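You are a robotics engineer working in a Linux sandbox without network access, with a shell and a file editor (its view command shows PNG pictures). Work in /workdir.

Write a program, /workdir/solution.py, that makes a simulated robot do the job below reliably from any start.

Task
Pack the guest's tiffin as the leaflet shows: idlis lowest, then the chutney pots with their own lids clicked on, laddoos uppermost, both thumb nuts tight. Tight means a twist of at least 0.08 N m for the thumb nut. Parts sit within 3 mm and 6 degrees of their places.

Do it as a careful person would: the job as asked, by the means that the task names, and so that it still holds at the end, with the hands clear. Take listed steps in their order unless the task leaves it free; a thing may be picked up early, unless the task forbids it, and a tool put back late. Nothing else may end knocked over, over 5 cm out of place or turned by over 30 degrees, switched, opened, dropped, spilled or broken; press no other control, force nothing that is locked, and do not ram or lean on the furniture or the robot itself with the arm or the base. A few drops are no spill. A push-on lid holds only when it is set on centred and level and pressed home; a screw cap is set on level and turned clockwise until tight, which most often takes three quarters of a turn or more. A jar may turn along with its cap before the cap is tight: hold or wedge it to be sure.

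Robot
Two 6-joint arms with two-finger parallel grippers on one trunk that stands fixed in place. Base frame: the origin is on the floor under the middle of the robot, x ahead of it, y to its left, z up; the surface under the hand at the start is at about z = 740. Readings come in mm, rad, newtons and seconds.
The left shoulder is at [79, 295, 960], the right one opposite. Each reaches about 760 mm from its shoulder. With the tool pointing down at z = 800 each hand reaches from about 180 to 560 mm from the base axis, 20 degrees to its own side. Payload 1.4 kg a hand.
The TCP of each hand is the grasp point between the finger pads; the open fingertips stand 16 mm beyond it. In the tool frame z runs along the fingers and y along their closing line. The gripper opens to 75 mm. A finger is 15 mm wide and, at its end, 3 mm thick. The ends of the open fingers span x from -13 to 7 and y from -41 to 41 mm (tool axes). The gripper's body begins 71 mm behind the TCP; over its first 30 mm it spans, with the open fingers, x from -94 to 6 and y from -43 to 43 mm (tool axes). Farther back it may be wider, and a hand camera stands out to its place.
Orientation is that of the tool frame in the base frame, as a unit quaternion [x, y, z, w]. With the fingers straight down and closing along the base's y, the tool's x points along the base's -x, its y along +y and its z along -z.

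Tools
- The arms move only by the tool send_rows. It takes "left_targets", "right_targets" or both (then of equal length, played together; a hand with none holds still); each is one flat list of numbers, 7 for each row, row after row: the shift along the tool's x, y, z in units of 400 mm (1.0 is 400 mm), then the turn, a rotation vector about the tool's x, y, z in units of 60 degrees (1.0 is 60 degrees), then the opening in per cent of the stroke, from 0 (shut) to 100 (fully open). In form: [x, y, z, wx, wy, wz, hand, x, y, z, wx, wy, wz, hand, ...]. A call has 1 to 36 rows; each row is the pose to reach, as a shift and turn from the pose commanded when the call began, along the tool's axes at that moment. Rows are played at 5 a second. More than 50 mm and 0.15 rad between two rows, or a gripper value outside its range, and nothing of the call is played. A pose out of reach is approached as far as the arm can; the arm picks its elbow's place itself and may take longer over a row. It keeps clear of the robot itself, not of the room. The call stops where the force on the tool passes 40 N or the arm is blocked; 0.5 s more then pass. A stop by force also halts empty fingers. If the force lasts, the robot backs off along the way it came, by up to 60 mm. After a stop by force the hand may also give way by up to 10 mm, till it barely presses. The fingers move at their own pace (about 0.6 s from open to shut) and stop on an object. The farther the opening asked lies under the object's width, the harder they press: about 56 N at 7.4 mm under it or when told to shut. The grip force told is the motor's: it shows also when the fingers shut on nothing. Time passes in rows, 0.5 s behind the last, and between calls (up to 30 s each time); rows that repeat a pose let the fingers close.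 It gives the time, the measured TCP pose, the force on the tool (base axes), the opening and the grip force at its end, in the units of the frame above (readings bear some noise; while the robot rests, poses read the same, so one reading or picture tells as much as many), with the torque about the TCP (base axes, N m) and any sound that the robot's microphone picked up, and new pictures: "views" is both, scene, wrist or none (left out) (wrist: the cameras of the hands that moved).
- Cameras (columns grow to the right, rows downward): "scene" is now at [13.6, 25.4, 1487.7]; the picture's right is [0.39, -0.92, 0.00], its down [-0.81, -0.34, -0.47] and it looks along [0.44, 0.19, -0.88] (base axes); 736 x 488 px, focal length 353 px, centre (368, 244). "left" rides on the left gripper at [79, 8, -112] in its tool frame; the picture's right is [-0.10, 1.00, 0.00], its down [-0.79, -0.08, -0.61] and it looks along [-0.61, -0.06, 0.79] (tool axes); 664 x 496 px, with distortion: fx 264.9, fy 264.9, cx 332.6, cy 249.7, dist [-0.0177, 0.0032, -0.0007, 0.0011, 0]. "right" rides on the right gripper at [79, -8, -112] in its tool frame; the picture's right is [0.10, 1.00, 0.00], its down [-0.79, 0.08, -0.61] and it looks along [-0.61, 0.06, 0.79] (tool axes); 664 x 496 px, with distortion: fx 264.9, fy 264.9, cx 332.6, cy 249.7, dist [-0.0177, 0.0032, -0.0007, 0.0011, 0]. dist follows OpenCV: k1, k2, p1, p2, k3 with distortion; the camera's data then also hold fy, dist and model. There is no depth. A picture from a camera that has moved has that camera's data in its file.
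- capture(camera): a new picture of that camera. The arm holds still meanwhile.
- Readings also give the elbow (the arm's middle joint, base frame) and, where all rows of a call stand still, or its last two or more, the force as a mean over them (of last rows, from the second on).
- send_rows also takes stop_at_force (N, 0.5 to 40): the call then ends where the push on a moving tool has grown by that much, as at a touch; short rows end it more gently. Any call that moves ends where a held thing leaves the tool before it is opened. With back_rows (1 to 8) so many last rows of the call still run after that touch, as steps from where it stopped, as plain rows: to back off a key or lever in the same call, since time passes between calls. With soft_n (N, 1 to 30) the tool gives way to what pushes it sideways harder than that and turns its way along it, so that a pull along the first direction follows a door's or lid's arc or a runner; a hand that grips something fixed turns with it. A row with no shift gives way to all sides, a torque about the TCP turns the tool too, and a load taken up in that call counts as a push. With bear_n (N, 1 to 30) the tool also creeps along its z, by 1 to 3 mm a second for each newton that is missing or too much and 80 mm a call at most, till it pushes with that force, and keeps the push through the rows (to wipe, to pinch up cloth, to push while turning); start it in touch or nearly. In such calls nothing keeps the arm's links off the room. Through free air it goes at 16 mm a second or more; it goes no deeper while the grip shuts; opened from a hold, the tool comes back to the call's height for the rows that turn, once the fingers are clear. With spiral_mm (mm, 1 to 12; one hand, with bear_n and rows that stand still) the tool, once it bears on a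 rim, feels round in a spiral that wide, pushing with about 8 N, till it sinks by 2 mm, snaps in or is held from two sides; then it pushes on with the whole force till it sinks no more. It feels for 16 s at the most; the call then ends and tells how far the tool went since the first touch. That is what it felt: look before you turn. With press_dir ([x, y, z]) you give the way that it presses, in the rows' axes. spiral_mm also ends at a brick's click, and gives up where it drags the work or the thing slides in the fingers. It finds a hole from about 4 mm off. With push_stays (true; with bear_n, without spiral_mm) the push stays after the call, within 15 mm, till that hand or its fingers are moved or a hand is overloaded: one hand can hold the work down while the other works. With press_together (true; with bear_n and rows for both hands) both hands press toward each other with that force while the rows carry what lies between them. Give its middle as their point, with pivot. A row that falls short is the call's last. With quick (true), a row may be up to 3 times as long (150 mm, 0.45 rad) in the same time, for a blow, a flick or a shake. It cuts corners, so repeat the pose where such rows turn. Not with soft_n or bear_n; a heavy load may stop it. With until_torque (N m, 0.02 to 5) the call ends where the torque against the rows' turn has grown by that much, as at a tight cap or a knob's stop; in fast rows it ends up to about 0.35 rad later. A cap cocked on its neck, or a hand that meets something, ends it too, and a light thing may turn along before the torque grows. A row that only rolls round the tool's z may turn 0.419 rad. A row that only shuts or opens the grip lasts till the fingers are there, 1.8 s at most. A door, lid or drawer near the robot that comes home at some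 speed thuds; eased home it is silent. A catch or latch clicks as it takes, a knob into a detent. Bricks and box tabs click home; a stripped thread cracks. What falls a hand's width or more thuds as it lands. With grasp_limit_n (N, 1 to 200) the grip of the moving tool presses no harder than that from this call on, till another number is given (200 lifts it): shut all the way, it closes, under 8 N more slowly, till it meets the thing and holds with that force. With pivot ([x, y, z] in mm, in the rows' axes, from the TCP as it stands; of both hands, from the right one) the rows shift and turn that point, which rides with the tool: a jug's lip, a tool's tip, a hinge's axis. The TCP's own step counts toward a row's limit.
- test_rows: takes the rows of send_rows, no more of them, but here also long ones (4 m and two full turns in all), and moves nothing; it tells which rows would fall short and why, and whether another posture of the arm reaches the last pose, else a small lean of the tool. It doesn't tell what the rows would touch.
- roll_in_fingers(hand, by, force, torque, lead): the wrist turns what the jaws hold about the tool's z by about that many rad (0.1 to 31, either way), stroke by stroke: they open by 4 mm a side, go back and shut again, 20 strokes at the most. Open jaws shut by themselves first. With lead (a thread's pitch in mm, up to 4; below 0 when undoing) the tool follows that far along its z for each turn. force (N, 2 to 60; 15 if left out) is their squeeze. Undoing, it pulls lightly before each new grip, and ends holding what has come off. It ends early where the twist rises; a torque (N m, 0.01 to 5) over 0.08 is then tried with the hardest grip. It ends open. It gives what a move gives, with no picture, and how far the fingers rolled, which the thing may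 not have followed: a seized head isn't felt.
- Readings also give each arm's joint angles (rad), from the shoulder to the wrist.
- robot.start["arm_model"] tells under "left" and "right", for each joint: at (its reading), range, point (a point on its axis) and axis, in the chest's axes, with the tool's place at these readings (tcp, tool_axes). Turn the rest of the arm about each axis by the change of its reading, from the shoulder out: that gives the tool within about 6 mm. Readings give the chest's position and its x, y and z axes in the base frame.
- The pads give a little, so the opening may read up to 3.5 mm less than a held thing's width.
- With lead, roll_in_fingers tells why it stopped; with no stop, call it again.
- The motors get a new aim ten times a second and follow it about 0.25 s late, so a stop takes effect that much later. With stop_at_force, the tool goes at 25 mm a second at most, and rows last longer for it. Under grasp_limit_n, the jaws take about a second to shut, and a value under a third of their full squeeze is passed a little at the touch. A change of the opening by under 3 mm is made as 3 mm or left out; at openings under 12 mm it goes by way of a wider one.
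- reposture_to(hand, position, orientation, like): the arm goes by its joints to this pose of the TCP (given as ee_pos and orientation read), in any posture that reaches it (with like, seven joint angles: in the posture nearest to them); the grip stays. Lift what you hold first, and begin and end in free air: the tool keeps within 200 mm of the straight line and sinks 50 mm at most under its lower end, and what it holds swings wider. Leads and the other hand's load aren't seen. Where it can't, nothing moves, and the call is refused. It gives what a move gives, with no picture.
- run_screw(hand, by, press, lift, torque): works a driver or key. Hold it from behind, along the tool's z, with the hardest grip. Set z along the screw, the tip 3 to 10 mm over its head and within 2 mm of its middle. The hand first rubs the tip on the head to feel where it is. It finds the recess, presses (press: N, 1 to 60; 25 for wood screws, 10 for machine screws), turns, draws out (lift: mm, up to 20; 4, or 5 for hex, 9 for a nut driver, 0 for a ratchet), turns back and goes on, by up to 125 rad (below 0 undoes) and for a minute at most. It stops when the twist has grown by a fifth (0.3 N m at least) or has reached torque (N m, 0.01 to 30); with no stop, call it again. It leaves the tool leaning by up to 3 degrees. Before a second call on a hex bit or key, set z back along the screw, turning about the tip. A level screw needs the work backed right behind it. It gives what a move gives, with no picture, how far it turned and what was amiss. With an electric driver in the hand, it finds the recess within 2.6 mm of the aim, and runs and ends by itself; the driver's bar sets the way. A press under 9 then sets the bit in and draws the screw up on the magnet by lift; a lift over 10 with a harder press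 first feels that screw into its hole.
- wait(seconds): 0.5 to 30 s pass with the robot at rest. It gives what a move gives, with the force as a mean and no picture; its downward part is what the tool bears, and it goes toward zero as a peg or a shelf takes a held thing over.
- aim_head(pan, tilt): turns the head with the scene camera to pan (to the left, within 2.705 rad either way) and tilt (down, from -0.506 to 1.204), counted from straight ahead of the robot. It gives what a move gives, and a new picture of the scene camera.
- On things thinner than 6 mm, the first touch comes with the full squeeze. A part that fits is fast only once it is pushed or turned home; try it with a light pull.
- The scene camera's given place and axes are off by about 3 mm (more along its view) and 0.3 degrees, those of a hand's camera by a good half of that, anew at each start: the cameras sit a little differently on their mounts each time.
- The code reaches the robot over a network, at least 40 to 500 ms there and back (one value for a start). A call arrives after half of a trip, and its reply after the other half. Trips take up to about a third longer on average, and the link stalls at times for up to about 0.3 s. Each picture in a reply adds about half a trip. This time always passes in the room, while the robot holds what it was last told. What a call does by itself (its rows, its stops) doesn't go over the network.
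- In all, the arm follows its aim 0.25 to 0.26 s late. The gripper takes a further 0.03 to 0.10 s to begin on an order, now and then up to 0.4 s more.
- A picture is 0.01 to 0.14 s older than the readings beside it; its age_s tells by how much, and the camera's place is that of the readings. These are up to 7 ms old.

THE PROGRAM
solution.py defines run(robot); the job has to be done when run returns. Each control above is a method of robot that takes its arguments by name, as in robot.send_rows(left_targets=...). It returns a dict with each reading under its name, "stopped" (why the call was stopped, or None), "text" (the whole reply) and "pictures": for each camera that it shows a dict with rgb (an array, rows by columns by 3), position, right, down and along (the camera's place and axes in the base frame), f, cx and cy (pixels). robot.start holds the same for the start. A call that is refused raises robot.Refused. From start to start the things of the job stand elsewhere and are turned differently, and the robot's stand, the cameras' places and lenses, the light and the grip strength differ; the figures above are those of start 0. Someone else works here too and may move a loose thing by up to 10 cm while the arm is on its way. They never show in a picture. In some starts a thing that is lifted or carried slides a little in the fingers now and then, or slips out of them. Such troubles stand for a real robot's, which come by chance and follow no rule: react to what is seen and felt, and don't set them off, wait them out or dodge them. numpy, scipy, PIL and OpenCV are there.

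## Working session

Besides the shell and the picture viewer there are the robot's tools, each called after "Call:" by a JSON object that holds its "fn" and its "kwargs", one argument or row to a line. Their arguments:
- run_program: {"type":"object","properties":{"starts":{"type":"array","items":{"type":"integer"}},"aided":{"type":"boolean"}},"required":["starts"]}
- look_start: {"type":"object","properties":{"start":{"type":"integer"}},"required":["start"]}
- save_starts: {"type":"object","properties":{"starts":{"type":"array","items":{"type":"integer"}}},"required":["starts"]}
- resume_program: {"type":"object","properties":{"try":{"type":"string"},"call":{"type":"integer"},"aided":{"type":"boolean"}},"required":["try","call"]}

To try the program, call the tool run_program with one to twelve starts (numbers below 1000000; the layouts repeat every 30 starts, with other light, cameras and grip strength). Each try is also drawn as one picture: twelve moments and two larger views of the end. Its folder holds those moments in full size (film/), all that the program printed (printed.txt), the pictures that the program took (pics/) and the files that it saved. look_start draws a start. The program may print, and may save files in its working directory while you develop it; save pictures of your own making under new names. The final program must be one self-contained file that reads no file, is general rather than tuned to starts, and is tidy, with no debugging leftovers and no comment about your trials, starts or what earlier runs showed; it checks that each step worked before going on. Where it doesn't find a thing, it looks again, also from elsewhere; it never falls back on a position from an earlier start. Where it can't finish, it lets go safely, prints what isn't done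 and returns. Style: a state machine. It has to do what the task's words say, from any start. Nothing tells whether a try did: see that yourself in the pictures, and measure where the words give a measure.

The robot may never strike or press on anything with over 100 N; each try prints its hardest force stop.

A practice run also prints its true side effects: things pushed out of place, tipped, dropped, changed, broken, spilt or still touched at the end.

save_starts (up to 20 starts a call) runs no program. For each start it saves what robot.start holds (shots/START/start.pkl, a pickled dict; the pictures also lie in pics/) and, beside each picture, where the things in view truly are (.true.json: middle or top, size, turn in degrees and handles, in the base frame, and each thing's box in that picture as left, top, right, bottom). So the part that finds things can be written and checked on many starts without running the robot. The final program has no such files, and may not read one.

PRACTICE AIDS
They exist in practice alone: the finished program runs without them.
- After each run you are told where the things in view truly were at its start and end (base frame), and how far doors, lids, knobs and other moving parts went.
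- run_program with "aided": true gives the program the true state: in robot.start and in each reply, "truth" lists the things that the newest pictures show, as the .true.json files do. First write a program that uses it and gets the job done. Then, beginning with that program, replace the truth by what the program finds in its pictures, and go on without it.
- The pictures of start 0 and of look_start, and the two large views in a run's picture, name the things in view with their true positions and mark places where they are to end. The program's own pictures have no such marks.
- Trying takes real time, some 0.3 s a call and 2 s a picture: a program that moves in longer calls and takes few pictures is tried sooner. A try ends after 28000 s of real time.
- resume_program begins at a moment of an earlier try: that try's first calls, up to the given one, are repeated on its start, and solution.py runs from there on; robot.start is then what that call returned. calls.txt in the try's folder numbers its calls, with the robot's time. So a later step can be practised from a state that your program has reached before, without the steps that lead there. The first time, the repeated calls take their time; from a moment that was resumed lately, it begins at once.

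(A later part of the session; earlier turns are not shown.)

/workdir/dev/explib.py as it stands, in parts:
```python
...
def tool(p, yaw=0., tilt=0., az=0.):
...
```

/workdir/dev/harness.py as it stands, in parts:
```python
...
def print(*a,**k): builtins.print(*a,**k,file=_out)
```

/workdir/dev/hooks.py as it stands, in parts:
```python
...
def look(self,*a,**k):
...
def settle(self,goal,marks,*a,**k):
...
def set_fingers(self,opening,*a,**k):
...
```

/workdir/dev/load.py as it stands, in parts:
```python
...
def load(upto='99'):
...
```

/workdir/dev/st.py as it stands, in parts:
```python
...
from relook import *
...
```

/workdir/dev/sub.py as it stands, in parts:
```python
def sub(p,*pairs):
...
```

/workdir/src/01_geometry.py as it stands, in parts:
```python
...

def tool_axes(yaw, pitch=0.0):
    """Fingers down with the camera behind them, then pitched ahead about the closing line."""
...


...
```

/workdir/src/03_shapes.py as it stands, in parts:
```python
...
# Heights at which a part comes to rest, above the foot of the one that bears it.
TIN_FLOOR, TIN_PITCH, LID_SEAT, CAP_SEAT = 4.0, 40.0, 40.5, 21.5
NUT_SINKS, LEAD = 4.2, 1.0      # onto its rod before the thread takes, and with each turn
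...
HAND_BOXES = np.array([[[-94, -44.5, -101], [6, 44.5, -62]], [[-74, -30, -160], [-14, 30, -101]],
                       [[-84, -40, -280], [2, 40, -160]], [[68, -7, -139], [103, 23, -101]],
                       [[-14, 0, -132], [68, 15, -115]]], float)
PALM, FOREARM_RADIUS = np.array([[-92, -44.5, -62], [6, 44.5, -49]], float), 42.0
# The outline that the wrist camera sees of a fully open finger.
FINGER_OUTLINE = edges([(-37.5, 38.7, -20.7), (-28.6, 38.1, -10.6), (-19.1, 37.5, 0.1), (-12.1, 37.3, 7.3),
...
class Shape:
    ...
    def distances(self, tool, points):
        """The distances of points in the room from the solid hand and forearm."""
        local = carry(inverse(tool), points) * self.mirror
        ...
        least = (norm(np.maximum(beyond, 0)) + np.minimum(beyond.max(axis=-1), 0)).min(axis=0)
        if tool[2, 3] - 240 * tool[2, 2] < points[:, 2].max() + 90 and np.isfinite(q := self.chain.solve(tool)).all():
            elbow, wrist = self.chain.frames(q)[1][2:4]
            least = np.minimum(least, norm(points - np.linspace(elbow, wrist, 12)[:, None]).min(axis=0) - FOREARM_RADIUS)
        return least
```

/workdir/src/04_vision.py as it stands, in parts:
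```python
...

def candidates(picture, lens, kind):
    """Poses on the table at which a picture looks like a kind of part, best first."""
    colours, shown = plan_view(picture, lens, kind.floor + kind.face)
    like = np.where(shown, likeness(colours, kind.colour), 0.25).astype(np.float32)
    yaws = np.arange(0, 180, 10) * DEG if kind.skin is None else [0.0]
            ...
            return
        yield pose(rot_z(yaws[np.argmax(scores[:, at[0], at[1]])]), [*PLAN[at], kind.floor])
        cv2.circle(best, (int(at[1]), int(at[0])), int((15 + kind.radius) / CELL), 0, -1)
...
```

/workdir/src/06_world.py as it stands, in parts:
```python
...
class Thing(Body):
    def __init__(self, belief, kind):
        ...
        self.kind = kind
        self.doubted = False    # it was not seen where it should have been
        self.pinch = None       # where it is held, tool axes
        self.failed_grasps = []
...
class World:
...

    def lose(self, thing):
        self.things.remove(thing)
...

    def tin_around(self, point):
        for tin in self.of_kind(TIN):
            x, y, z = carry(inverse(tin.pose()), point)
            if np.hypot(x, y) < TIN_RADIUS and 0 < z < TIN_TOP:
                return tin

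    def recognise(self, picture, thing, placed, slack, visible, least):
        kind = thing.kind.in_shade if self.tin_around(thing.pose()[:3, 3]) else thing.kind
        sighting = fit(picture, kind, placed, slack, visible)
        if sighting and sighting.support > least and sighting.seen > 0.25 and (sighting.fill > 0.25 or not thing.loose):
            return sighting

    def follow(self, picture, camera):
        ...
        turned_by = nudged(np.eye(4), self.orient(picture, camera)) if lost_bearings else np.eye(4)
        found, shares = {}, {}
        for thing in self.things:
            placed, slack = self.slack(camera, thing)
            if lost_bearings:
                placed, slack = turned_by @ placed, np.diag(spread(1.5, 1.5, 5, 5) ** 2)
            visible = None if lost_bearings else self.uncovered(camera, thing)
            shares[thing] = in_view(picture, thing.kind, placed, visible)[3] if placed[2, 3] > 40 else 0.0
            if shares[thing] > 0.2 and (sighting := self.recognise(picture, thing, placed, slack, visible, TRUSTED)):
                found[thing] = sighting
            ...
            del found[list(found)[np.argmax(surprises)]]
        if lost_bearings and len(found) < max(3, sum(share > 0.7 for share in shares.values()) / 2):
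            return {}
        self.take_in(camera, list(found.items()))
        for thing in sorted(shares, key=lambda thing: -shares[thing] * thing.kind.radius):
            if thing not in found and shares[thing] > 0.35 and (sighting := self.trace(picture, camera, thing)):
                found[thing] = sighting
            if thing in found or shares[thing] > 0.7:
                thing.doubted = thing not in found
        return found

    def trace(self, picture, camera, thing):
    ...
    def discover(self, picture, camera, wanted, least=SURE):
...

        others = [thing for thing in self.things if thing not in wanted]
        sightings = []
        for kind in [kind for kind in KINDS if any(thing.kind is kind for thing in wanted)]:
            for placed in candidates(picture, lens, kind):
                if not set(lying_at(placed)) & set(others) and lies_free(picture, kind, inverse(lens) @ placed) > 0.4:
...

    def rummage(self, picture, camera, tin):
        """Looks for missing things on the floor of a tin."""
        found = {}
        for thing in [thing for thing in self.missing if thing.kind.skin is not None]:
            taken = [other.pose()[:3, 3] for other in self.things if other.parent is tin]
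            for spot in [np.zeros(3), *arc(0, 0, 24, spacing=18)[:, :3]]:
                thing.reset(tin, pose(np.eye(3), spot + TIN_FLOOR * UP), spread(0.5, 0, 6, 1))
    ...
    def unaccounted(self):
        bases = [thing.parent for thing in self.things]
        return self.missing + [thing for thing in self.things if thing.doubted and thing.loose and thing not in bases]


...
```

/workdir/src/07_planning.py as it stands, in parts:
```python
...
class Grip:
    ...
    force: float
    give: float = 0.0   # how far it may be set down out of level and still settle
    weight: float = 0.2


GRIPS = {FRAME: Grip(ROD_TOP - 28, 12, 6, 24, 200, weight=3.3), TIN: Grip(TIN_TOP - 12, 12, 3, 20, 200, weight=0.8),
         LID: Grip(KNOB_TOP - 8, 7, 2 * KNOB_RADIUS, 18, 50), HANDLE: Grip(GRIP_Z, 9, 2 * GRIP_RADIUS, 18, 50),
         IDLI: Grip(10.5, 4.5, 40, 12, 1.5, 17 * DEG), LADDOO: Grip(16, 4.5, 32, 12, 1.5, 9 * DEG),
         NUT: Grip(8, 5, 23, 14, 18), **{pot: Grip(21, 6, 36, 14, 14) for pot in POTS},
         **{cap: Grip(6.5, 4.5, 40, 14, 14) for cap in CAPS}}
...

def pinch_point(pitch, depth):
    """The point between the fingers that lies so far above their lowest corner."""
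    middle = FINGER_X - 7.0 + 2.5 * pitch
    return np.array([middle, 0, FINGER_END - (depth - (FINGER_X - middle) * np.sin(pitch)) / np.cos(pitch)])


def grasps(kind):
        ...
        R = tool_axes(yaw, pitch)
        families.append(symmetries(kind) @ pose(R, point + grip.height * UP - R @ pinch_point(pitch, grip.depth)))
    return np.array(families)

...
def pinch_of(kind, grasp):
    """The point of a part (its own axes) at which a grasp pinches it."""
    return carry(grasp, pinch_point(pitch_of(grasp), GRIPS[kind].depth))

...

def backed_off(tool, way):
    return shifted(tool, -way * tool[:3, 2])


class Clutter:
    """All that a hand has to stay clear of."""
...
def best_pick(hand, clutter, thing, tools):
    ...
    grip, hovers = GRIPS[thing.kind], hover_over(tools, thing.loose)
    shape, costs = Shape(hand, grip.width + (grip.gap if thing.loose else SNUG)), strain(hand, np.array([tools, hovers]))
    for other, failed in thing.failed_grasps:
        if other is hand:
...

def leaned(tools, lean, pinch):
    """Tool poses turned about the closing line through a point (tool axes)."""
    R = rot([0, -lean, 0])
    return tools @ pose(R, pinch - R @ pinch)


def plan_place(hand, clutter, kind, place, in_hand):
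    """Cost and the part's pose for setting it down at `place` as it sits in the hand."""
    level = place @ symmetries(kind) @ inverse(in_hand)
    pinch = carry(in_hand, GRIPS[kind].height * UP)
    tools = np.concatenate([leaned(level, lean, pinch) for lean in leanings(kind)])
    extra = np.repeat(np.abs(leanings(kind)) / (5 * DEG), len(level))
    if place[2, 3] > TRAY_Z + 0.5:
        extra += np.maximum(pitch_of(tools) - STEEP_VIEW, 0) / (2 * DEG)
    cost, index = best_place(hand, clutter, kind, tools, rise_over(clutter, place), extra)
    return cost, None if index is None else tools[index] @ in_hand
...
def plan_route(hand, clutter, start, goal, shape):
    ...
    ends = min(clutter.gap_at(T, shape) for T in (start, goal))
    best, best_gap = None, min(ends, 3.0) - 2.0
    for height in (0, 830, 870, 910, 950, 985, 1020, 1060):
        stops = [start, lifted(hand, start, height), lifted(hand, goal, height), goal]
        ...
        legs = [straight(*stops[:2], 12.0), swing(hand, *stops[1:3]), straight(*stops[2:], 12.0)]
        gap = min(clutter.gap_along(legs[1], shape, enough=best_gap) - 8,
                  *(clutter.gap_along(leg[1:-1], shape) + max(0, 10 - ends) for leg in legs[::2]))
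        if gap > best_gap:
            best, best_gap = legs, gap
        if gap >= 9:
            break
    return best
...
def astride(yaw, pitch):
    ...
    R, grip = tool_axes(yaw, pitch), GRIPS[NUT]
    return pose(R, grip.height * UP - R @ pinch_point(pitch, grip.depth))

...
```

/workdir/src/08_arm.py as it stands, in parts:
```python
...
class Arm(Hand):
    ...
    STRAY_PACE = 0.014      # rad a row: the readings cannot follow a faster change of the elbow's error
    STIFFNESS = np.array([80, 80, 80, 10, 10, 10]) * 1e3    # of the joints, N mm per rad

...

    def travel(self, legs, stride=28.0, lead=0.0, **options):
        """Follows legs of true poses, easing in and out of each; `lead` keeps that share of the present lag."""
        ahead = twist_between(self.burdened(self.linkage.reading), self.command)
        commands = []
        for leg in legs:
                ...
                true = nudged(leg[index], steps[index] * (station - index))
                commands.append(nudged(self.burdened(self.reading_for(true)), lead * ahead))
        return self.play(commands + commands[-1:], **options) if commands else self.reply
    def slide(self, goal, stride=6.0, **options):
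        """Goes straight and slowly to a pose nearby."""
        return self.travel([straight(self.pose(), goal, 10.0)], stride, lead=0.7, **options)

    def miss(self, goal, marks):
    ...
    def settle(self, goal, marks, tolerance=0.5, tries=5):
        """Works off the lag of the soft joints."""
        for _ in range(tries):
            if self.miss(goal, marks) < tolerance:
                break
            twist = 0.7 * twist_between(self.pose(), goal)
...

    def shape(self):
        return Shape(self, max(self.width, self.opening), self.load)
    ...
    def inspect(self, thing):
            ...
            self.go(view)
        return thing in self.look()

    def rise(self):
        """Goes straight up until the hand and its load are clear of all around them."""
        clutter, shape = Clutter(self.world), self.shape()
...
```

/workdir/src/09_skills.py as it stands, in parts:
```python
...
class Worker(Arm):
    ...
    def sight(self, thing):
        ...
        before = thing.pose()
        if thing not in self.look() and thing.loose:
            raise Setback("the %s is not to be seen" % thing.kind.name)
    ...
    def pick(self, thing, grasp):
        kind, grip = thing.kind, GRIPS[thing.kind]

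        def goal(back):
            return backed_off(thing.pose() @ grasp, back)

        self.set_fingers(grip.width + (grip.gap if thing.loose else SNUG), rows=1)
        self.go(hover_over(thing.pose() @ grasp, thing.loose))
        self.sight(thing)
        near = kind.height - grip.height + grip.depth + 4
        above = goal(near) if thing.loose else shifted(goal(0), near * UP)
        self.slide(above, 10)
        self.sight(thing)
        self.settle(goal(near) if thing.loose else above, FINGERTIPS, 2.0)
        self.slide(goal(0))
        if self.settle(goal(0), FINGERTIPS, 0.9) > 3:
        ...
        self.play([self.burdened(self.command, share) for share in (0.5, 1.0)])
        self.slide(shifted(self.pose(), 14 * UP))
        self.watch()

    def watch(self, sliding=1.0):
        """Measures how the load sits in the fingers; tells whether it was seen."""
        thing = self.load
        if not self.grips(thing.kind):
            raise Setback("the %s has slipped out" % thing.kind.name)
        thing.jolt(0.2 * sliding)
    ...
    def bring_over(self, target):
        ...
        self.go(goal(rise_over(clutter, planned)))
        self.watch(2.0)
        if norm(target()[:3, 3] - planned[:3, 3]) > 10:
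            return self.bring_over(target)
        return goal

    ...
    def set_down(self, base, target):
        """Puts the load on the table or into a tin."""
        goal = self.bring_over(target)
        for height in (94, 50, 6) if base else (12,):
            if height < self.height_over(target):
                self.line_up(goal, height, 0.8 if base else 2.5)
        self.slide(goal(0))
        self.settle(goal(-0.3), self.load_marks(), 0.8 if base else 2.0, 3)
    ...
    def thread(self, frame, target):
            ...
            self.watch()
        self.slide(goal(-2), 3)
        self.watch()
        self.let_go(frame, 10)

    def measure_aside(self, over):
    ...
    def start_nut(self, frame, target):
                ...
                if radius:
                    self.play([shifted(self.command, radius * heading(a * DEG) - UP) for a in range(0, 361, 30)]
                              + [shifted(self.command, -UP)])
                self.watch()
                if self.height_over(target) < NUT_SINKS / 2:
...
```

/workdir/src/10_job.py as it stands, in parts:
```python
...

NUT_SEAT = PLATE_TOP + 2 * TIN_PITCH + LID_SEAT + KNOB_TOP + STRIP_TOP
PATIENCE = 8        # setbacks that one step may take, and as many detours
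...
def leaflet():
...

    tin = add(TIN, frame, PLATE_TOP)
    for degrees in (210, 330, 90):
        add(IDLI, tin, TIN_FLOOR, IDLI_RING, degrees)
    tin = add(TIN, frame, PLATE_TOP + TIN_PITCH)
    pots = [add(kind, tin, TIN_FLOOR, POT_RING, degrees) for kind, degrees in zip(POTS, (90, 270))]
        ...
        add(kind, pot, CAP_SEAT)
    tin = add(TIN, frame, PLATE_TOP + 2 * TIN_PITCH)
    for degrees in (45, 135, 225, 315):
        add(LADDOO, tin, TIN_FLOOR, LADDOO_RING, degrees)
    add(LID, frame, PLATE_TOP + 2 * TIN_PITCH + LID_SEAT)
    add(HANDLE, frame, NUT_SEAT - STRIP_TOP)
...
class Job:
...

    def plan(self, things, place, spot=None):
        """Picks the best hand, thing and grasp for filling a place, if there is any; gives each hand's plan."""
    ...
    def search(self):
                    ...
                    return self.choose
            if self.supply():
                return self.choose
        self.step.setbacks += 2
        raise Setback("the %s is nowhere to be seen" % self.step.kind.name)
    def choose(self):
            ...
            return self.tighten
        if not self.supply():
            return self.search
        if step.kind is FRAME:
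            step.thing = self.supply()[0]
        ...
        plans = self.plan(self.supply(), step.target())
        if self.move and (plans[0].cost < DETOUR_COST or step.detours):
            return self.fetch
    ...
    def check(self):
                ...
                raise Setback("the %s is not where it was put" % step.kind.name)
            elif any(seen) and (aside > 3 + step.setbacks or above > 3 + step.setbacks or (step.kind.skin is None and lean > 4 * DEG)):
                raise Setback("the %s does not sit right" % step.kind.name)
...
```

```bash
cd /workdir; export OMP_NUM_THREADS=1; cat > /tmp/a.py <<'E'
import sys; sys.path.insert(0,'/workdir/dev')
from st import *
ims=[]
for i in (0,3,8,11,17,25):
    s=pickle.load(open(f'/workdir/shots/{i}/start.pkl','rb')); p=Picture(s['pictures']['scene'],np.ones(3)); best=None
    for side in SIDES:
        ch=Chain(s,side); uv=p.project(carry(inverse(p.given),ch.wrist))
        if (uv>60).all() and (uv<p.size-60).all(): best=ch,uv
    if not best: continue
    ch,c=best; s_=4; h=60; x0,y0=int(c[0])-h,int(c[1])-h+10
    im=cv2.resize(np.clip((p.rgb[y0:y0+2*h,x0:x0+2*h]/255)**.5*300,0,255).astype(np.uint8),None,fx=s_,fy=s_,interpolation=cv2.INTER_CUBIC)
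    def dots(P,col):
        for a in p.project(carry(inverse(p.given),P)): cv2.circle(im,tuple(((a-[x0,y0]+.5)*s_).astype(int)),2,col,-1)
    dots(carry(ch.tool,arc(-44,-137,51,spacing=12)[:,:3]),(255,255,0)); dots(ch.wrist+np.outer(np.arange(-60,61,10),ch.axes[4]),(255,0,0)); dots(ch.points[3]+np.outer(np.arange(-60,61,10),ch.axes[3]),(0,255,255))
    ims.append(im); print(i,carry(inverse(ch.tool),[ch.wrist,ch.points[3]]),ch.at)
while len(ims)%3: ims.append(ims[0]*0)
cv2.imwrite('/tmp/m.png',np.vstack([np.hstack(ims[k:k+3]) for k in range(0,len(ims),3)])[:,:,::-1])
E
python3 /tmp/a.py
```

```text
0 [[ -44.01    0.03 -166.3 ]
 [ -43.9    -0.42 -240.27]] [0.23 0.17 1.71 1.26 1.57 0.24]
3 [[ -44.     -0.01 -166.24]
 [ -44.03    0.42 -240.28]] [0.22 0.15 1.74 1.25 1.58 0.22]
8 [[ -43.97   -0.02 -166.38]
 [ -43.92   -0.3  -240.35]] [0.21 0.13 1.75 1.25 1.57 0.21]
11 [[ -43.99   -0.07 -166.3 ]
 [ -43.73   -0.65 -240.31]] [0.35 0.34 1.5  1.3  1.56 0.35]
17 [[ -43.98   -0.05 -166.27]
 [ -43.71    0.59 -240.22]] [0.43 0.1  1.57 1.47 1.56 0.43]
```

View /tmp/m.png

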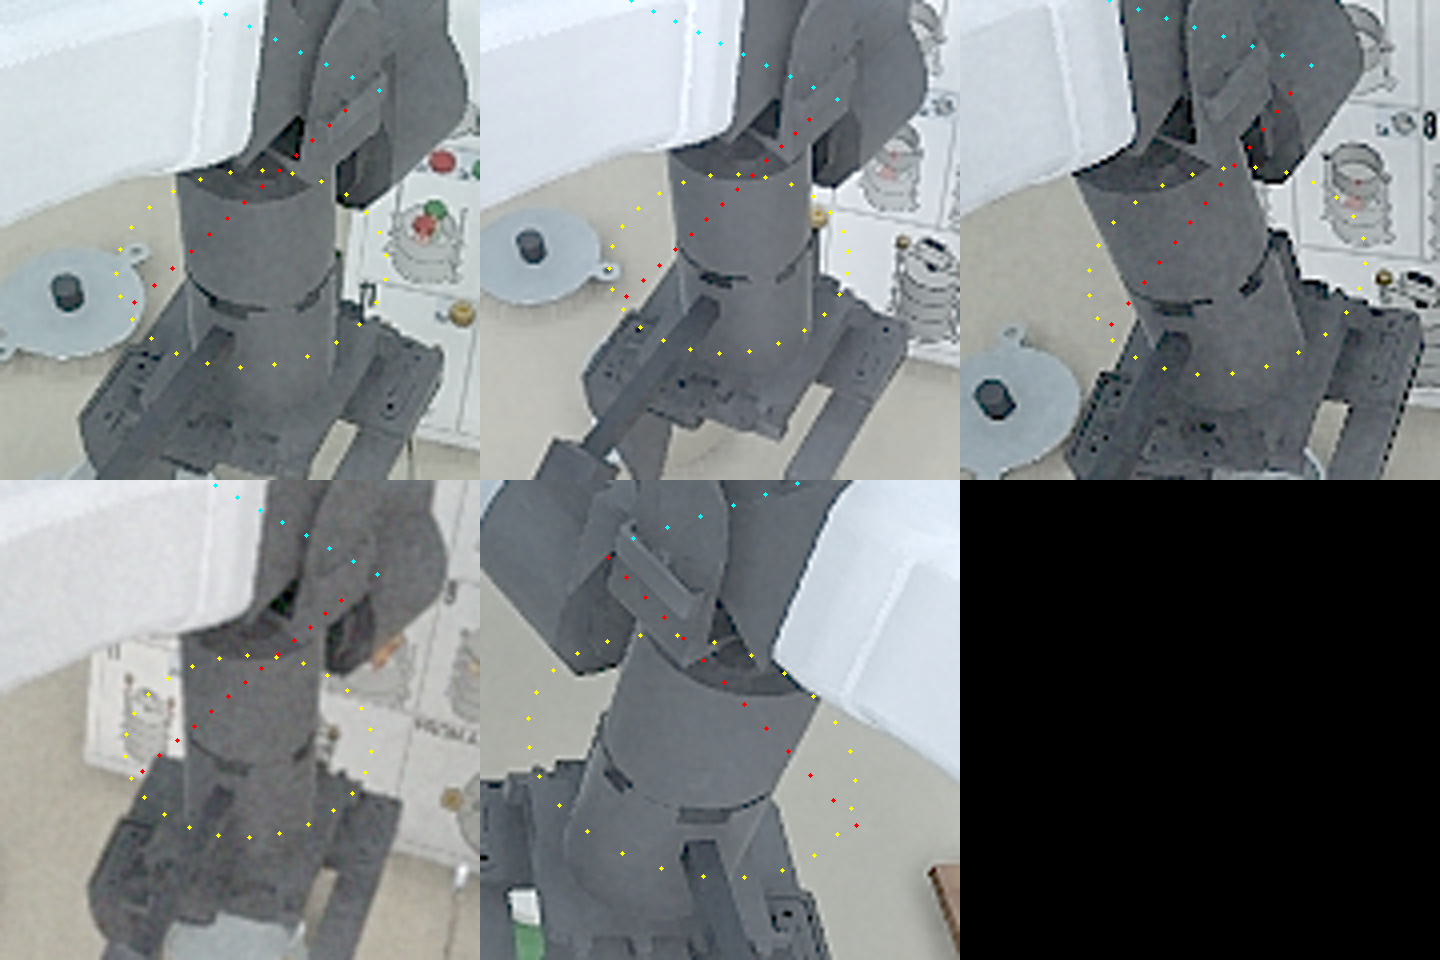

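```bash
cd /workdir; export OMP_NUM_THREADS=1; python3 - <<'E'
import sys; sys.path.insert(0,'dev')
from sub import sub
sub('src/03_shapes.py',
("""[[-84, -40, -280], [2, 40, -160]], [[68""","""[[-84, -40, -280], [2, 40, -160]], [[68"""),
("""PALM, FOREARM_RADIUS = np.array([[-92, -44.5, -62], [6, 44.5, -49]], float), 42.0
""","""PALM = np.array([[-92, -44.5, -62], [6, 44.5, -49]], float)
FOREARM_RADIUS, WRIST_MOTOR_RADIUS = 42.0, 29.5
"""),
('''from the solid hand and forearm."""''','''from the solid hand, wrist and forearm."""'''),
("""points[:, 2].max() + 90 and np.isfinite(q := self.chain.solve(tool)).all():
            elbow, wrist = self.chain.frames(q)[1][2:4]
            least = np.minimum(least, norm(points - np.linspace(elbow, wrist, 12)[:, None]).min(axis=0) - FOREARM_RADIUS)
""","""points[:, 2].max() + 130 and np.isfinite(q := self.chain.solve(tool)).all():
            _, joints, axes = self.chain.frames(q)
            for start, end, radius in ((joints[2], joints[3], FOREARM_RADIUS),
                                       (joints[4], joints[4] + 35 * axes[4], WRIST_MOTOR_RADIUS)):
                least = np.minimum(least, norm(points - np.linspace(start, end, 12)[:, None]).min(axis=0) - radius)
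"""))
sub('src/07_planning.py',
("""    give: float = 0.0   # how far it may be set down out of level and still settle
    weight: float = 0.2
""","""    weight: float = 0.2
    inset: float = 7.0  # of the pinch from the fingers' straight edge
    give: float = 0.0   # how far it may be set down out of level and still settle
    early: float = 0.0  # how far above its place in a tin it is let go
"""),
("""         IDLI: Grip(10.5, 4.5, 40, 12, 1.5, 17 * DEG), LADDOO: Grip(16, 4.5, 32, 12, 1.5, 9 * DEG),
""","""         IDLI: Grip(10.5, 4.5, 40, 12, 1.5, inset=4.5, give=17 * DEG, early=6),
         LADDOO: Grip(16, 4.5, 32, 12, 1.5, inset=5.5, give=9 * DEG, early=3),
"""),
("""def pinch_point(pitch, depth):
    \"\"\"The point between the fingers that lies so far above their lowest corner.\"\"\"
    middle = FINGER_X - 7.0 + 2.5 * pitch
    return np.array([middle, 0, FINGER_END - (depth - (FINGER_X - middle) * np.sin(pitch)) / np.cos(pitch)])
""","""def pinch_point(grip, pitch):
    \"\"\"The point between the fingers at which they hold a part.\"\"\"
    inset = grip.inset * (1 - 0.35 * pitch)
    return np.array([FINGER_X - inset, 0, FINGER_END - (grip.depth - inset * np.sin(pitch)) / np.cos(pitch)])
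"""),
("R @ pinch_point(pitch, grip.depth)))\n    return np.array(families)","R @ pinch_point(grip, pitch)))\n    return np.array(families)"),
("pinch_point(pitch_of(grasp), GRIPS[kind].depth)","pinch_point(GRIPS[kind], pitch_of(grasp))"),
("return pose(R, grip.height * UP - R @ pinch_point(pitch, grip.depth))","return pose(R, grip.height * UP - R @ pinch_point(grip, pitch))"),
("""def leaned(tools, lean, pinch):
    \"\"\"Tool poses turned about the closing line through a point (tool axes).\"\"\"
    R = rot([0, -lean, 0])
    return tools @ pose(R, pinch - R @ pinch)
""","""def leaned(tools, lean, foot):
    \"\"\"Tool poses turned along the closing line about a part's foot (tool axes), on which it will rock back.\"\"\"
    R = rot([0, -lean, 0])
    return tools @ pose(R, foot - R @ foot)
"""),
("""    level = place @ symmetries(kind) @ inverse(in_hand)
    pinch = carry(in_hand, GRIPS[kind].height * UP)
    tools = np.concatenate([leaned(level, lean, pinch) for lean in leanings(kind)])
    extra = np.repeat(np.abs(leanings(kind)) / (5 * DEG), len(level))
    if place[2, 3] > TRAY_Z + 0.5:
        extra += np.maximum(pitch_of(tools) - STEEP_VIEW, 0) / (2 * DEG)
""","""    packing = place[2, 3] > TRAY_Z + 0.5
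    level = shifted(place, packing * GRIPS[kind].early * UP) @ symmetries(kind) @ inverse(in_hand)
    tools = np.concatenate([leaned(level, lean, in_hand[:3, 3]) for lean in leanings(kind)])
    extra = np.repeat(np.abs(leanings(kind)) / (5 * DEG), len(level))
    extra += packing * np.maximum(pitch_of(tools) - STEEP_VIEW, 0) / (2 * DEG)
"""),
('''"""Cost and the part's pose for setting it down at `place` as it sits in the hand."""''','''"""Cost and the part's pose for letting it go at `place` as it sits in the hand."""'''))
E
cat dev/clear2.py | head -40; cat dev/dry31.py
```

```text
from clear1 import *
for kind,level,ring,cases in ((IDLI,0,26,[(210,[]),(210,[330]),(90,[]),(90,[210,330])]),(LADDOO,2,26.5,[(45,[135,315]),(45,[135,225,315])])):
    for a,others in cases:
        sc=scene(kind,level,others,ring)
        for dx in (0,3):
            out=[]
            for pitch in (-12,-8,-4,0,8,16,24,32):
                best=[]
                for yaw in range(0,360,3):
                    G=np.array(gaps(kind,sc,ring,a,yaw,pitch,0,0,1,GRIPS[kind].width+3.5,dx=dx)); best.append((min(G+[0,-2,1.5]),yaw,G))
                b=max(best,key=lambda b:b[0]); out.append('p%d y%d %.1f'%(pitch,b[1],b[0]))
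            print(kind.name,a,others,'dx',dx,' | '.join(out),flush=True)
# plan the whole job from real survey states
from st import *
src=open('/workdir/dev/dry30.py').read(); exec(src[src.index('SHORT='):src.index('class R')]); exec(src[src.index('def dry('):src.index("if __name__")])
for run in sys.argv[1:]:
    f=sorted(glob.glob(f'/workdir/runs/{run}/state_*'))[0]
    print(run,dry(U(open(f,'rb')).load()),flush=True)
```

```bash
cd /workdir; export OMP_NUM_THREADS=1; python3 - <<'E'
import sys; sys.path.insert(0,'dev')
from sub import sub
sub('src/04_vision.py',
('''def candidates(picture, lens, kind):
    """Poses on the table at which a picture looks like a kind of part, best first."""
    colours, shown = plan_view(picture, lens, kind.floor + kind.face)
''','''def candidates(picture, lens, kind, floor):
    """Poses on a level at which a picture looks like a kind of part, best first."""
    colours, shown = plan_view(picture, lens, floor + kind.face)
'''),
("[*PLAN[at], kind.floor])","[*PLAN[at], floor])"))
sub('src/06_world.py',
("""        self.doubted = False    # it was not seen where it should have been
""","""        self.exposed = 0.0      # share of its outline that the last picture should have shown
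        self.doubted = False    # it was not seen where it should have been
"""),
("""    def lose(self, thing):""","""    def tiffin(self):
        \"\"\"The frame and the flat parts on it, lowest first.\"\"\"
        parts = [thing for thing in self.things if thing.kind.skin is None and isinstance(thing.parent, Thing)]
        return self.of_kind(FRAME) + sorted(parts, key=lambda part: part.local[2, 3])

    def lose(self, thing):"""),
("""    def recognise(self, picture, thing, placed, slack, visible, least):
        kind = thing.kind.in_shade if self.tin_around(thing.pose()[:3, 3]) else thing.kind
        sighting = fit(picture, kind, placed, slack, visible)
        if sighting and sighting.support > least and sighting.seen > 0.25 and (sighting.fill > 0.25 or not thing.loose):
            return sighting
""","""    def mirrored(self, camera, thing):
        \"\"\"Whether a thing is seen against the inside of a tin's wall, whose reflections falsify its outline.\"\"\"
        way = camera.pose()[:3, 3] - thing.pose()[:3, 3]
        return self.tin_around(thing) and (thing.held or way[2] < 0.8 * norm(way))

    def recognise(self, picture, thing, placed, slack, visible, least):
        sighting = fit(picture, thing.kind.in_shade if self.tin_around(thing) else thing.kind, placed, slack, visible)
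        if sighting and sighting.support > least and sighting.seen > 0.25:
            if sighting.fill > 0.25 or sighting.support > 0.9 or not thing.loose:
                return sighting
"""),
("""    def tin_around(self, point):
        for tin in self.of_kind(TIN):
            x, y, z = carry(inverse(tin.pose()), point)
""","""    def tin_around(self, thing):
        for tin in self.of_kind(TIN) if thing.kind.skin is not None else []:
            x, y, z = carry(inverse(tin.pose()), thing.pose()[:3, 3])
"""),
("""        found, shares = {}, {}
        for thing in self.things:
            placed, slack = self.slack(camera, thing)
""","""        found = {}
        for thing in self.things:
            placed, slack = self.slack(camera, thing)
"""),
("""            shares[thing] = in_view(picture, thing.kind, placed, visible)[3] if placed[2, 3] > 40 else 0.0
            if shares[thing] > 0.2 and (""","""            unseen = placed[2, 3] < 40 or self.mirrored(camera, thing)
            thing.exposed = 0.0 if unseen else in_view(picture, thing.kind, placed, visible)[3]
            if thing.exposed > 0.2 and ("""),
("""sum(share > 0.7 for share in shares.values()) / 2):""","""sum(thing.exposed > 0.7 for thing in self.things) / 2):"""),
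("""        for thing in sorted(shares, key=lambda thing: -shares[thing] * thing.kind.radius):
            if thing not in found and shares[thing] > 0.35 and (sighting := self.trace(picture, camera, thing)):
                found[thing] = sighting
            if thing in found or shares[thing] > 0.7:
                thing.doubted = thing not in found
        return found
""","""        tiffin = self.tiffin()
        for thing in sorted(self.things, key=lambda thing: -thing.exposed * thing.kind.radius):
            astray = self.tin_around(thing) and not set(tiffin) & set(found)
            if thing not in found and thing.exposed > 0.35 and not astray and (sighting := self.trace(picture, camera, thing)):
                found[thing] = sighting
        for group in [tiffin] + [[thing] for thing in self.things if thing not in tiffin]:
            seen = set(group) & set(found)
            if seen or any(thing.exposed > 0.7 for thing in group):
                group[0].doubted = not seen
        return found
"""),
("""        others = [thing for thing in self.things if thing not in wanted]
        sightings = []
""","""        tiffin = self.tiffin()
        if len(tiffin) > 1 and tiffin[0] in wanted:
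            wanted.remove(tiffin[0])
            found.update(self.relocate(picture, camera))
        others = [thing for thing in self.things if thing not in wanted]
        sightings = []
"""),
("for placed in candidates(picture, lens, kind):","for placed in candidates(picture, lens, kind, kind.floor):"),
("""    def rummage(self, picture""","""    def relocate(self, picture, camera):
        \"\"\"Looks all over a picture for the tiffin, which shows best by its uppermost tin or its lid.\"\"\"
        frame, *_, top = [part for part in self.tiffin() if part.kind is not HANDLE]
        was, rest = frame.local, [thing.pose()[:2, 3] for thing in self.of_kind(top.kind) if thing.loose]
        for placed in candidates(picture, camera.pose(), top.kind, top.pose()[2, 3]):
            if norm(placed[:2, 3] - was[:2, 3]) < 130 and all(norm(placed[:2, 3] - at) > 80 for at in rest):
                frame.local = pose(rot_z(wrap(yaw_of(placed) - yaw_of(was), np.pi)) @ was[:3, :3], [*placed[:2, 3], was[2, 3]])
                if sighting := self.trace(picture, camera, top):
                    frame.doubted = False
                    return {top: sighting}
                frame.local = was
        return {}

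    def rummage(self, picture"""),
("""        bases = [thing.parent for thing in self.things]
        return self.missing + [thing for thing in self.things if thing.doubted and thing.loose and thing not in bases]
""","""        return self.missing + [thing for thing in self.things if thing.doubted and thing.loose]
"""))
sub('src/07_planning.py',
("""    shape, costs = Shape(hand, grip.width + (grip.gap if thing.loose else SNUG)), strain(hand, np.array([tools, hovers]))
""","""    shape, tops = Shape(hand, grip.width + (grip.gap if thing.loose else SNUG)), hovers.copy()
    if not thing.loose:
        tops[:, 2, 3] = tools[:, 2, 3] + rise_over(clutter, thing.pose())
    costs = strain(hand, np.array([tools, tops]))
"""),
("""    best, best_gap = None, min(ends, 3.0) - 2.0
    for height in (0, 830, 870, 910, 950, 985, 1020, 1060):""","""    best, best_gap = None, 3.0
    for height in (0, 830, 870, 910, 935, 955, 985, 1020, 1060):"""),
("""        gap = min(clutter.gap_along(legs[1], shape, enough=best_gap) - 8,
                  *(clutter.gap_along(leg[1:-1], shape) + max(0, 10 - ends) for leg in legs[::2]))
        if gap > best_gap:
            best, best_gap = legs, gap
        if gap >= 9:
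""","""        upright = min(clutter.gap_along(leg[1:-1], shape) for leg in legs[::2])
        gap = min(clutter.gap_along(legs[1], shape, enough=best_gap), upright + max(8, 18 - ends))
        if gap > best_gap and upright > min(ends, 3.0) - 3.0:
            best, best_gap = legs, gap
        if best_gap >= 17:
"""))
sub('src/08_arm.py',
('''    def travel(self, legs, stride=28.0, lead=0.0, **options):
        """Follows legs of true poses, easing in and out of each; `lead` keeps that share of the present lag."""
        ahead = twist_between(self.burdened(self.linkage.reading), self.command)
''','''    def lag(self):
        """How far the command is ahead of the tool, beyond what the load calls for."""
        return twist_between(self.burdened(self.linkage.reading), self.command)

    def travel(self, legs, stride=28.0, lead=np.zeros(6), **options):
        """Follows legs of true poses, easing in and out of each, with the command ahead by the twist `lead`."""
'''),
("self.reading_for(true)), lead * ahead))","self.reading_for(true)), lead))"),
("""        return self.travel([straight(self.pose(), goal, 10.0)], stride, lead=0.7, **options)
""","""        lead = np.clip(0.5 * self.lag(), -self.USUAL_LAG, self.USUAL_LAG)
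        lead[5] = np.clip(goal[2, 3] - self.pose()[2, 3], -self.USUAL_LAG[5], self.USUAL_LAG[5])
        return self.travel([straight(self.pose(), goal, 10.0)], stride, lead, **options)
"""),
("""    STIFFNESS = ""","""    USUAL_LAG = spread(0.4, 0.4, 2.0, 2.2)
    STIFFNESS = """),
("""        \"\"\"Works off the lag of the soft joints.\"\"\"
        for _ in range(tries):
            if self.miss(goal, marks) < tolerance:
""","""        \"\"\"Works off the lag of the soft joints, unless something holds the hand back.\"\"\"
        for _ in range(tries):
            if self.miss(goal, marks) < tolerance or self.lag()[3:] @ unit(goal[:3, 3] - self.pose()[:3, 3]) > 9:
"""),
("""    def shape(self):""","""    def jiggle(self, radius):
        \"\"\"Circles the load, bearing down a little, so that it drops into what it has caught on.\"\"\"
        middle = shifted(self.command, -1.5 * UP)
        self.play([shifted(middle, radius * heading(a * DEG)) for a in range(0, 361, 30)] + [middle, middle])

    def shape(self):"""))
sub('src/01_geometry.py',("""def tool_axes(""","""def unit(v):
    return v / (norm(v) + 1e-9)


def tool_axes("""))
sub('src/09_skills.py',
("if thing not in self.look() and thing.loose:","if thing not in self.look() and thing.loose and thing.exposed > 0.45:\n            thing.doubted = True"),
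("""        kind, grip = thing.kind, GRIPS[thing.kind]

        def goal(back):""","""        kind, grip, packed = thing.kind, GRIPS[thing.kind], not thing.loose

        def goal(back):"""),
("self.set_fingers(grip.width + (grip.gap if thing.loose else SNUG), rows=1)\n        self.go(hover_over(thing.pose() @ grasp, thing.loose))",
 "self.set_fingers(grip.width + (SNUG if packed else grip.gap), rows=1)\n        self.go(hover_over(thing.pose() @ grasp, not packed))"),
("""        above = goal(near) if thing.loose else shifted(goal(0), near * UP)
        self.slide(above, 10)
        self.sight(thing)
        self.settle(goal(near) if thing.loose else above, FINGERTIPS, 2.0)
""","""        self.slide(goal(near), 10)
        self.sight(thing)
        self.settle(goal(near), FINGERTIPS, 2.0)
"""),
("""            return backed_off(thing.pose() @ grasp, back)
""","""            tool = thing.pose() @ grasp
            return shifted(tool, back * (UP if packed else -tool[:3, 2]))
"""),
("""        self.slide(shifted(self.pose(), 14 * UP))
        self.watch()

    def watch(self, sliding=1.0):
        \"\"\"Measures how the load sits in the fingers; tells whether it was seen.\"\"\"
""","""        self.slide(shifted(self.pose(), 14 * UP))
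        self.watch()
        if packed:
            self.rise()

    def watch(self, sliding=1.0):
        \"\"\"Measures how the load sits in the fingers; gives all that was seen.\"\"\"
"""),
("""        return thing in self.look()

    def bring_over(self, target):
        \"\"\"Carries the load over the pose target(); gives""","""        return self.look()

    def bring_over(self, base, target):
        \"\"\"Carries the load over the pose target() on a base; gives"""),
("""        self.watch(2.0)
        if norm(target()[:3, 3] - planned[:3, 3]) > 10:
            return self.bring_over(target)
""","""        seen, tiffin = self.watch(2.0), self.world.tiffin()
        if base and not set(tiffin) & set(seen) and not set(tiffin) & set(self.watch()):
            tiffin[0].doubted = True
            raise Setback("the tiffin is not to be seen")
        if norm(target()[:3, 3] - planned[:3, 3]) > 10:
            return self.bring_over(base, target)
"""),
("""        goal = self.bring_over(target)
        for height in (94, 50, 6) if base else (12,):
            if height < self.height_over(target):
                self.line_up(goal, height, 0.8 if base else 2.5)
""","""        over = self.bring_over(base, target)
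        inward = unit((base.pose() - target())[:3, 3] * [1, 1, 0]) if base else np.zeros(3)

        def goal(height):
            return shifted(over(height), np.clip(height / 10, 0, 2.5) * inward)

        for height in (92, 44, 6) if base else (12,):
            if height + 8 < self.height_over(target):
                self.line_up(goal, height, 1.2 if height > 10 and base else 0.8 if base else 2.5)
"""),
("""        goal = self.bring_over(target)
        entry =""","""        goal = self.bring_over(frame, target)
        entry ="""),
("""        self.slide(goal(-2), 3)
        self.watch()
        self.let_go(frame, 10)
""","""        self.slide(goal(-1), 3)
        self.watch()
        for radius in (3, 5, 7):
            if self.height_over(target) > 2.5 and not thing.doubted:
                self.jiggle(radius)
                self.watch()
        self.let_go(frame, 10)
"""),
("""        goal = self.bring_over(target)
        for height in (30, 10):""","""        goal = self.bring_over(pot, target)
        for height in (30, 10):"""),
("""        goal = self.bring_over(target)
        for _ in range(4):""","""        goal = self.bring_over(frame, target)
        for _ in range(4):"""),
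("""                    self.play([shifted(self.command, radius * heading(a * DEG) - UP) for a in range(0, 361, 30)]
                              + [shifted(self.command, -UP)])
""","""                    self.jiggle(radius)
"""))
sub('src/07_planning.py',("""def backed_off(tool, way):
    return shifted(tool, -way * tool[:3, 2])


""",""))
sub('src/10_job.py',
("    tin = add(TIN, frame, PLATE_TOP)\n","    tin = add(TIN, frame, TIN_SEAT)\n"),
("add(TIN, frame, PLATE_TOP + TIN_PITCH)","add(TIN, frame, TIN_SEAT + TIN_PITCH)"),
("add(TIN, frame, PLATE_TOP + 2 * TIN_PITCH)","add(TIN, frame, TIN_SEAT + 2 * TIN_PITCH)"),
("add(LID, frame, PLATE_TOP + 2 * TIN_PITCH + LID_SEAT)","add(LID, frame, TIN_SEAT + 3 * TIN_PITCH)"),
("NUT_SEAT = PLATE_TOP + 2 * TIN_PITCH + LID_SEAT + KNOB_TOP + STRIP_TOP","NUT_SEAT = TIN_SEAT + 3 * TIN_PITCH + KNOB_TOP + STRIP_TOP"),
("""        if not self.supply():
            return self.search
""","""        if not self.supply() or self.world.tiffin()[0].doubted:
            return self.search
"""),
("""            if self.supply():
                return self.choose
""","""            if self.supply() and not self.world.tiffin()[0].doubted:
                return self.choose
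"""),
("(plans[0].cost < DETOUR_COST or step.detours):","(plans[0].cost < DETOUR_COST or step.detours > 1 or not self.move.thing.loose):"),
("aside > 3 + step.setbacks or above > 3 + step.setbacks or (step.kind.skin is None and lean > 4 * DEG)","max(aside, above) > 2.8 + step.setbacks or (step.kind.skin is None and lean > 3 * DEG)"))
sub('src/03_shapes.py',("TIN_FLOOR, TIN_PITCH, LID_SEAT, CAP_SEAT = 4.0, 40.0, 40.5, 21.5","TIN_SEAT, TIN_PITCH, TIN_FLOOR, CAP_SEAT = 5.4, 40.0, 3.6, 21.5"))
E
grep -n "LID_SEAT\|backed_off\|bring_over" src/*.py dev/dry30.py dev/hooks.py; python3 dev/flakes.py; cat dev/dry30.py
```

```text
src/09_skills.py:76:    def bring_over(self, base, target):
src/09_skills.py:93:            return self.bring_over(base, target)
src/09_skills.py:122:        over = self.bring_over(base, target)
src/09_skills.py:138:        goal = self.bring_over(frame, target)
src/09_skills.py:173:        goal = self.bring_over(pot, target)
src/09_skills.py:193:        goal = self.bring_over(frame, target)
undefined []
unused ['_']
long lines 7 total 2423
# plan the whole job from truth for the given layouts
import sys,time; sys.path.insert(0,'/workdir/dev')
from load import *; import load as LD; sol=LD.load(); from sol import *
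from truth import things
NAMES={'tiffin frame':FRAME,'tiffin tin':TIN,'tiffin lid':LID,'tiffin handle':HANDLE,'small idli':IDLI,'laddoo':LADDOO,'thumb nut':NUT,'green chutney pot':POTS[0],'red chutney pot':POTS[1],'green pot lid':CAPS[0],'red pot lid':CAPS[1]}
SHORT={'frame':'F','tin':'T','idli':'i','laddoo':'d','lid':'L','handle':'H','thumb nut':'n','green pot':'gp','red pot':'rp','green pot lid':'gc','red pot lid':'rc'}
class R: pass
def made(s,off=0):
    r=R(); r.start=pickle.load(open(f'/workdir/shots/{s}/start.pkl','rb')); job=Job(r); w=job.world
    for t in things(s):
        k=NAMES.get(t['name']); th=next((m for m in w.missing if m.kind is k),None)
        if th: w.missing.remove(th); w.things.append(th); th.local=pose(rot_z(t['yaw']*DEG),[*t['centre'][:2],k.floor])
    p=job.head.picture(r.start); w.discover(p,job.head.camera,w.missing,0.6) if w.missing else 0
    w.room.take_in(p,job.head.camera.pose()); w.room.bare|=~plan_view(p,job.head.camera.pose(),745)[1]&(PLAN[...,0]>200)&(PLAN[...,0]<640)&(PLAN[...,1]<640); w.room.work_out(w.things)
    for a in job.arms: a.linkage.errors=a.linkage.errors.copy(); a.linkage.errors[3]=off*DEG
    return job
def dry(job):
    import os
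    o=[]; t0=time.time()
    for n in range(45):
        st=job.step
        if st is None or (os.environ.get('N') and job.steps.index(st)>int(os.environ['N'])): break
        if not st.done and not job.supply(): o.append('(no %s)'%SHORT[st.kind.name]); job.steps.remove(st); job.steps[:]=[s for s in job.steps if s.base is not st]; job.loose_nuts[:]=[s for s in job.loose_nuts if s is not st]; continue
        try: s=job.choose()
        except Setback as e: o.append('SETBACK %s'%e); break
        m=job.move
        if s==job.tighten:
            seat=st.target()[:3,3]+(NUT_SEAT-st.place[2,3])*UP
            o.append('s%d'%max(len(plan_stroke(a,Clutter(job.world,[st.thing]),seat)) for a in job.arms)); job.loose_nuts.remove(st); continue
        if s==job.drag: o.append('DRAG-'+SHORT[m.thing.kind.name]); m.thing.local=m.spot; continue
        if s!=job.fetch: continue
        T=m.spot if m.spot is not None else st.target()
        c=Transfer(m.arm,job.world,[m.thing],T).cost
        o.append('%s%s:%s%.0f/%.0f'%('' if m.spot is None else '*' if T[2,3]<742 else '+',SHORT[m.thing.kind.name],m.arm.side[0],pitch_of(m.grasp)/DEG,c)+('@%d,%d,%d'%(*T[:2,3],round(yaw_of(T)/DEG)) if m.thing.kind is FRAME else ''))
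        if m.spot is not None or st.base is None: m.thing.local=T
        else: m.thing.parent=st.base.thing; m.thing.local=st.place
        if m.spot is None: st.thing=m.thing; st.done=True
    return ' '.join(o)+' %.0fs'%(time.time()-t0)
if __name__=='__main__':
    for a in sys.argv[1:]:
        s,*off=a.split(':'); print(a,dry(made(int(s),float(off[0]) if off else 0)),flush=True)
```

```bash
cd /workdir; export OMP_NUM_THREADS=1; python3 - <<'E'
import sys; sys.path.insert(0,'dev')
from sub import sub
sub('src/10_job.py',
("""        if not self.supply() or self.world.tiffin()[0].doubted:
""","""        if not self.ready():
"""),
("""            if self.supply() and not self.world.tiffin()[0].doubted:
""","""            if self.ready():
"""),
("""    def plan(self, things""","""    def ready(self):
        \"\"\"Whether it is known where the frame and a part for the present step are.\"\"\"
        return self.supply() and self.steps[0].thing not in self.world.unaccounted()

    def plan(self, things"""))
E
(python3 dev/dry31.py 025_start0 025_start7 025_start19 024_start1 > /tmp/d1.txt 2>&1 &  python3 dev/dry31.py 025_start20 025_start22 024_start14 024_start26 > /tmp/d2.txt 2>&1; wait); cat /tmp/d1.txt /tmp/d2.txt
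```

```text
025_start0 *H:r16/1 F:l0/0@340,50,-105 T:l16/2 i:r0/6 i:r8/9 i:r0/3 T:l16/2 gp:r0/2 rp:l0/1 gc:l16/4 rc:l0/3 T:l16/2 d:l32/4 d:l0/5 d:r32/5 d:r8/10 L:l32/6 H:r16/1 n:l8/2 n:l0/2 s19 s15 72s
025_start7 *n:l24/2 *rc:l32/3 *H:l0/0 F:l16/1@360,-10,75 T:l16/2 *i:r32/3 i:r0/6 *i:l45/4 i:l0/8 *i:r39/3 i:r0/2 T:l24/2 gp:r0/2 rp:r0/3 gc:r0/3 rc:l16/4 T:l16/2 d:r0/3 d:r0/6 d:l32/5 d:r32/6 *L:l45/11 L:r0/4 H:l24/2 n:l16/2 n:r0/1 s13 s18 82s
025_start19 F:l0/0@310,-40,90 T:l16/2 i:r0/6 *i:l39/3 i:l0/7 i:r0/3 T:l16/2 gp:l0/4 rp:l0/4 gc:r0/8 DRAG-rc rc:l0/6 T:l16/2 d:r0/3 d:l32/5 d:l32/5 d:r32/6 L:l0/4 DRAG-H H:l16/1 n:l0/1 n:r0/1 s20 s13 109s
024_start1 *n:r0/1 *rc:r0/1 F:l8/1@340,0,75 T:l16/2 *i:r32/3 i:r0/6 *i:l45/3 i:l0/6 *i:r32/3 i:r0/2 T:l16/2 gp:r0/2 rp:r0/2 gc:r0/3 rc:r0/3 T:l16/2 d:r0/3 d:r0/6 d:l32/5 d:l32/6 *L:l39/6 L:l16/5 H:l8/1 n:l0/1 n:r0/1 s15 s18 107s
025_start20 *gp:l24/2 F:l8/1@310,-30,90 T:l16/2 i:r0/6 *i:l45/3 i:l0/6 i:r0/3 T:l16/2 gp:r0/2 rp:r24/4 gc:r0/4 rc:l24/6 T:l16/2 d:r0/3 d:l32/5 d:r32/5 d:r32/6 DRAG-L *L:l45/7 L:r0/4 H:l8/1 n:l0/1 n:l16/2 s20 s13 80s
025_start22 *n:l0/2 *gc:r0/1 *rc:r0/1 F:r16/2@310,-40,90 T:l16/2 i:r0/6 *i:r24/3 i:l0/8 i:r0/3 T:l16/2 *gp:r45/3 gp:r0/2 rp:r24/4 gc:r0/4 rc:r16/4 T:l16/2 d:r0/3 d:r8/5 d:r32/5 d:r32/6 L:l24/5 DRAG-H H:r32/3 n:l8/2 n:r0/1 s13 s13 82s
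024_start14 *n:l24/2 F:l8/1@310,-50,90 T:l16/2 i:r0/7 *i:l45/3 i:l0/7 i:r0/4 T:l16/2 *gp:r51/7 gp:r0/2 rp:r24/4 gc:r0/4 rc:r16/4 T:l16/2 d:r0/3 d:l32/5 d:r32/5 d:r32/6 DRAG-L *L:l45/7 L:l0/5 H:l16/1 n:l0/2 n:l24/2 s20 s13 101s
024_start26 *rc:r0/1 *H:l0/0 F:l0/0@320,10,90 T:l16/2 i:r0/6 *i:l39/3 i:l0/6 i:r16/6 T:l16/2 gp:r0/2 rp:l32/3 gc:r0/3 rc:r16/4 T:l16/2 d:r0/3 d:l32/5 d:l32/5 d:r32/6 *L:l45/7 L:r0/4 H:l8/1 n:l0/1 n:l16/2 s16 s17 103s
```

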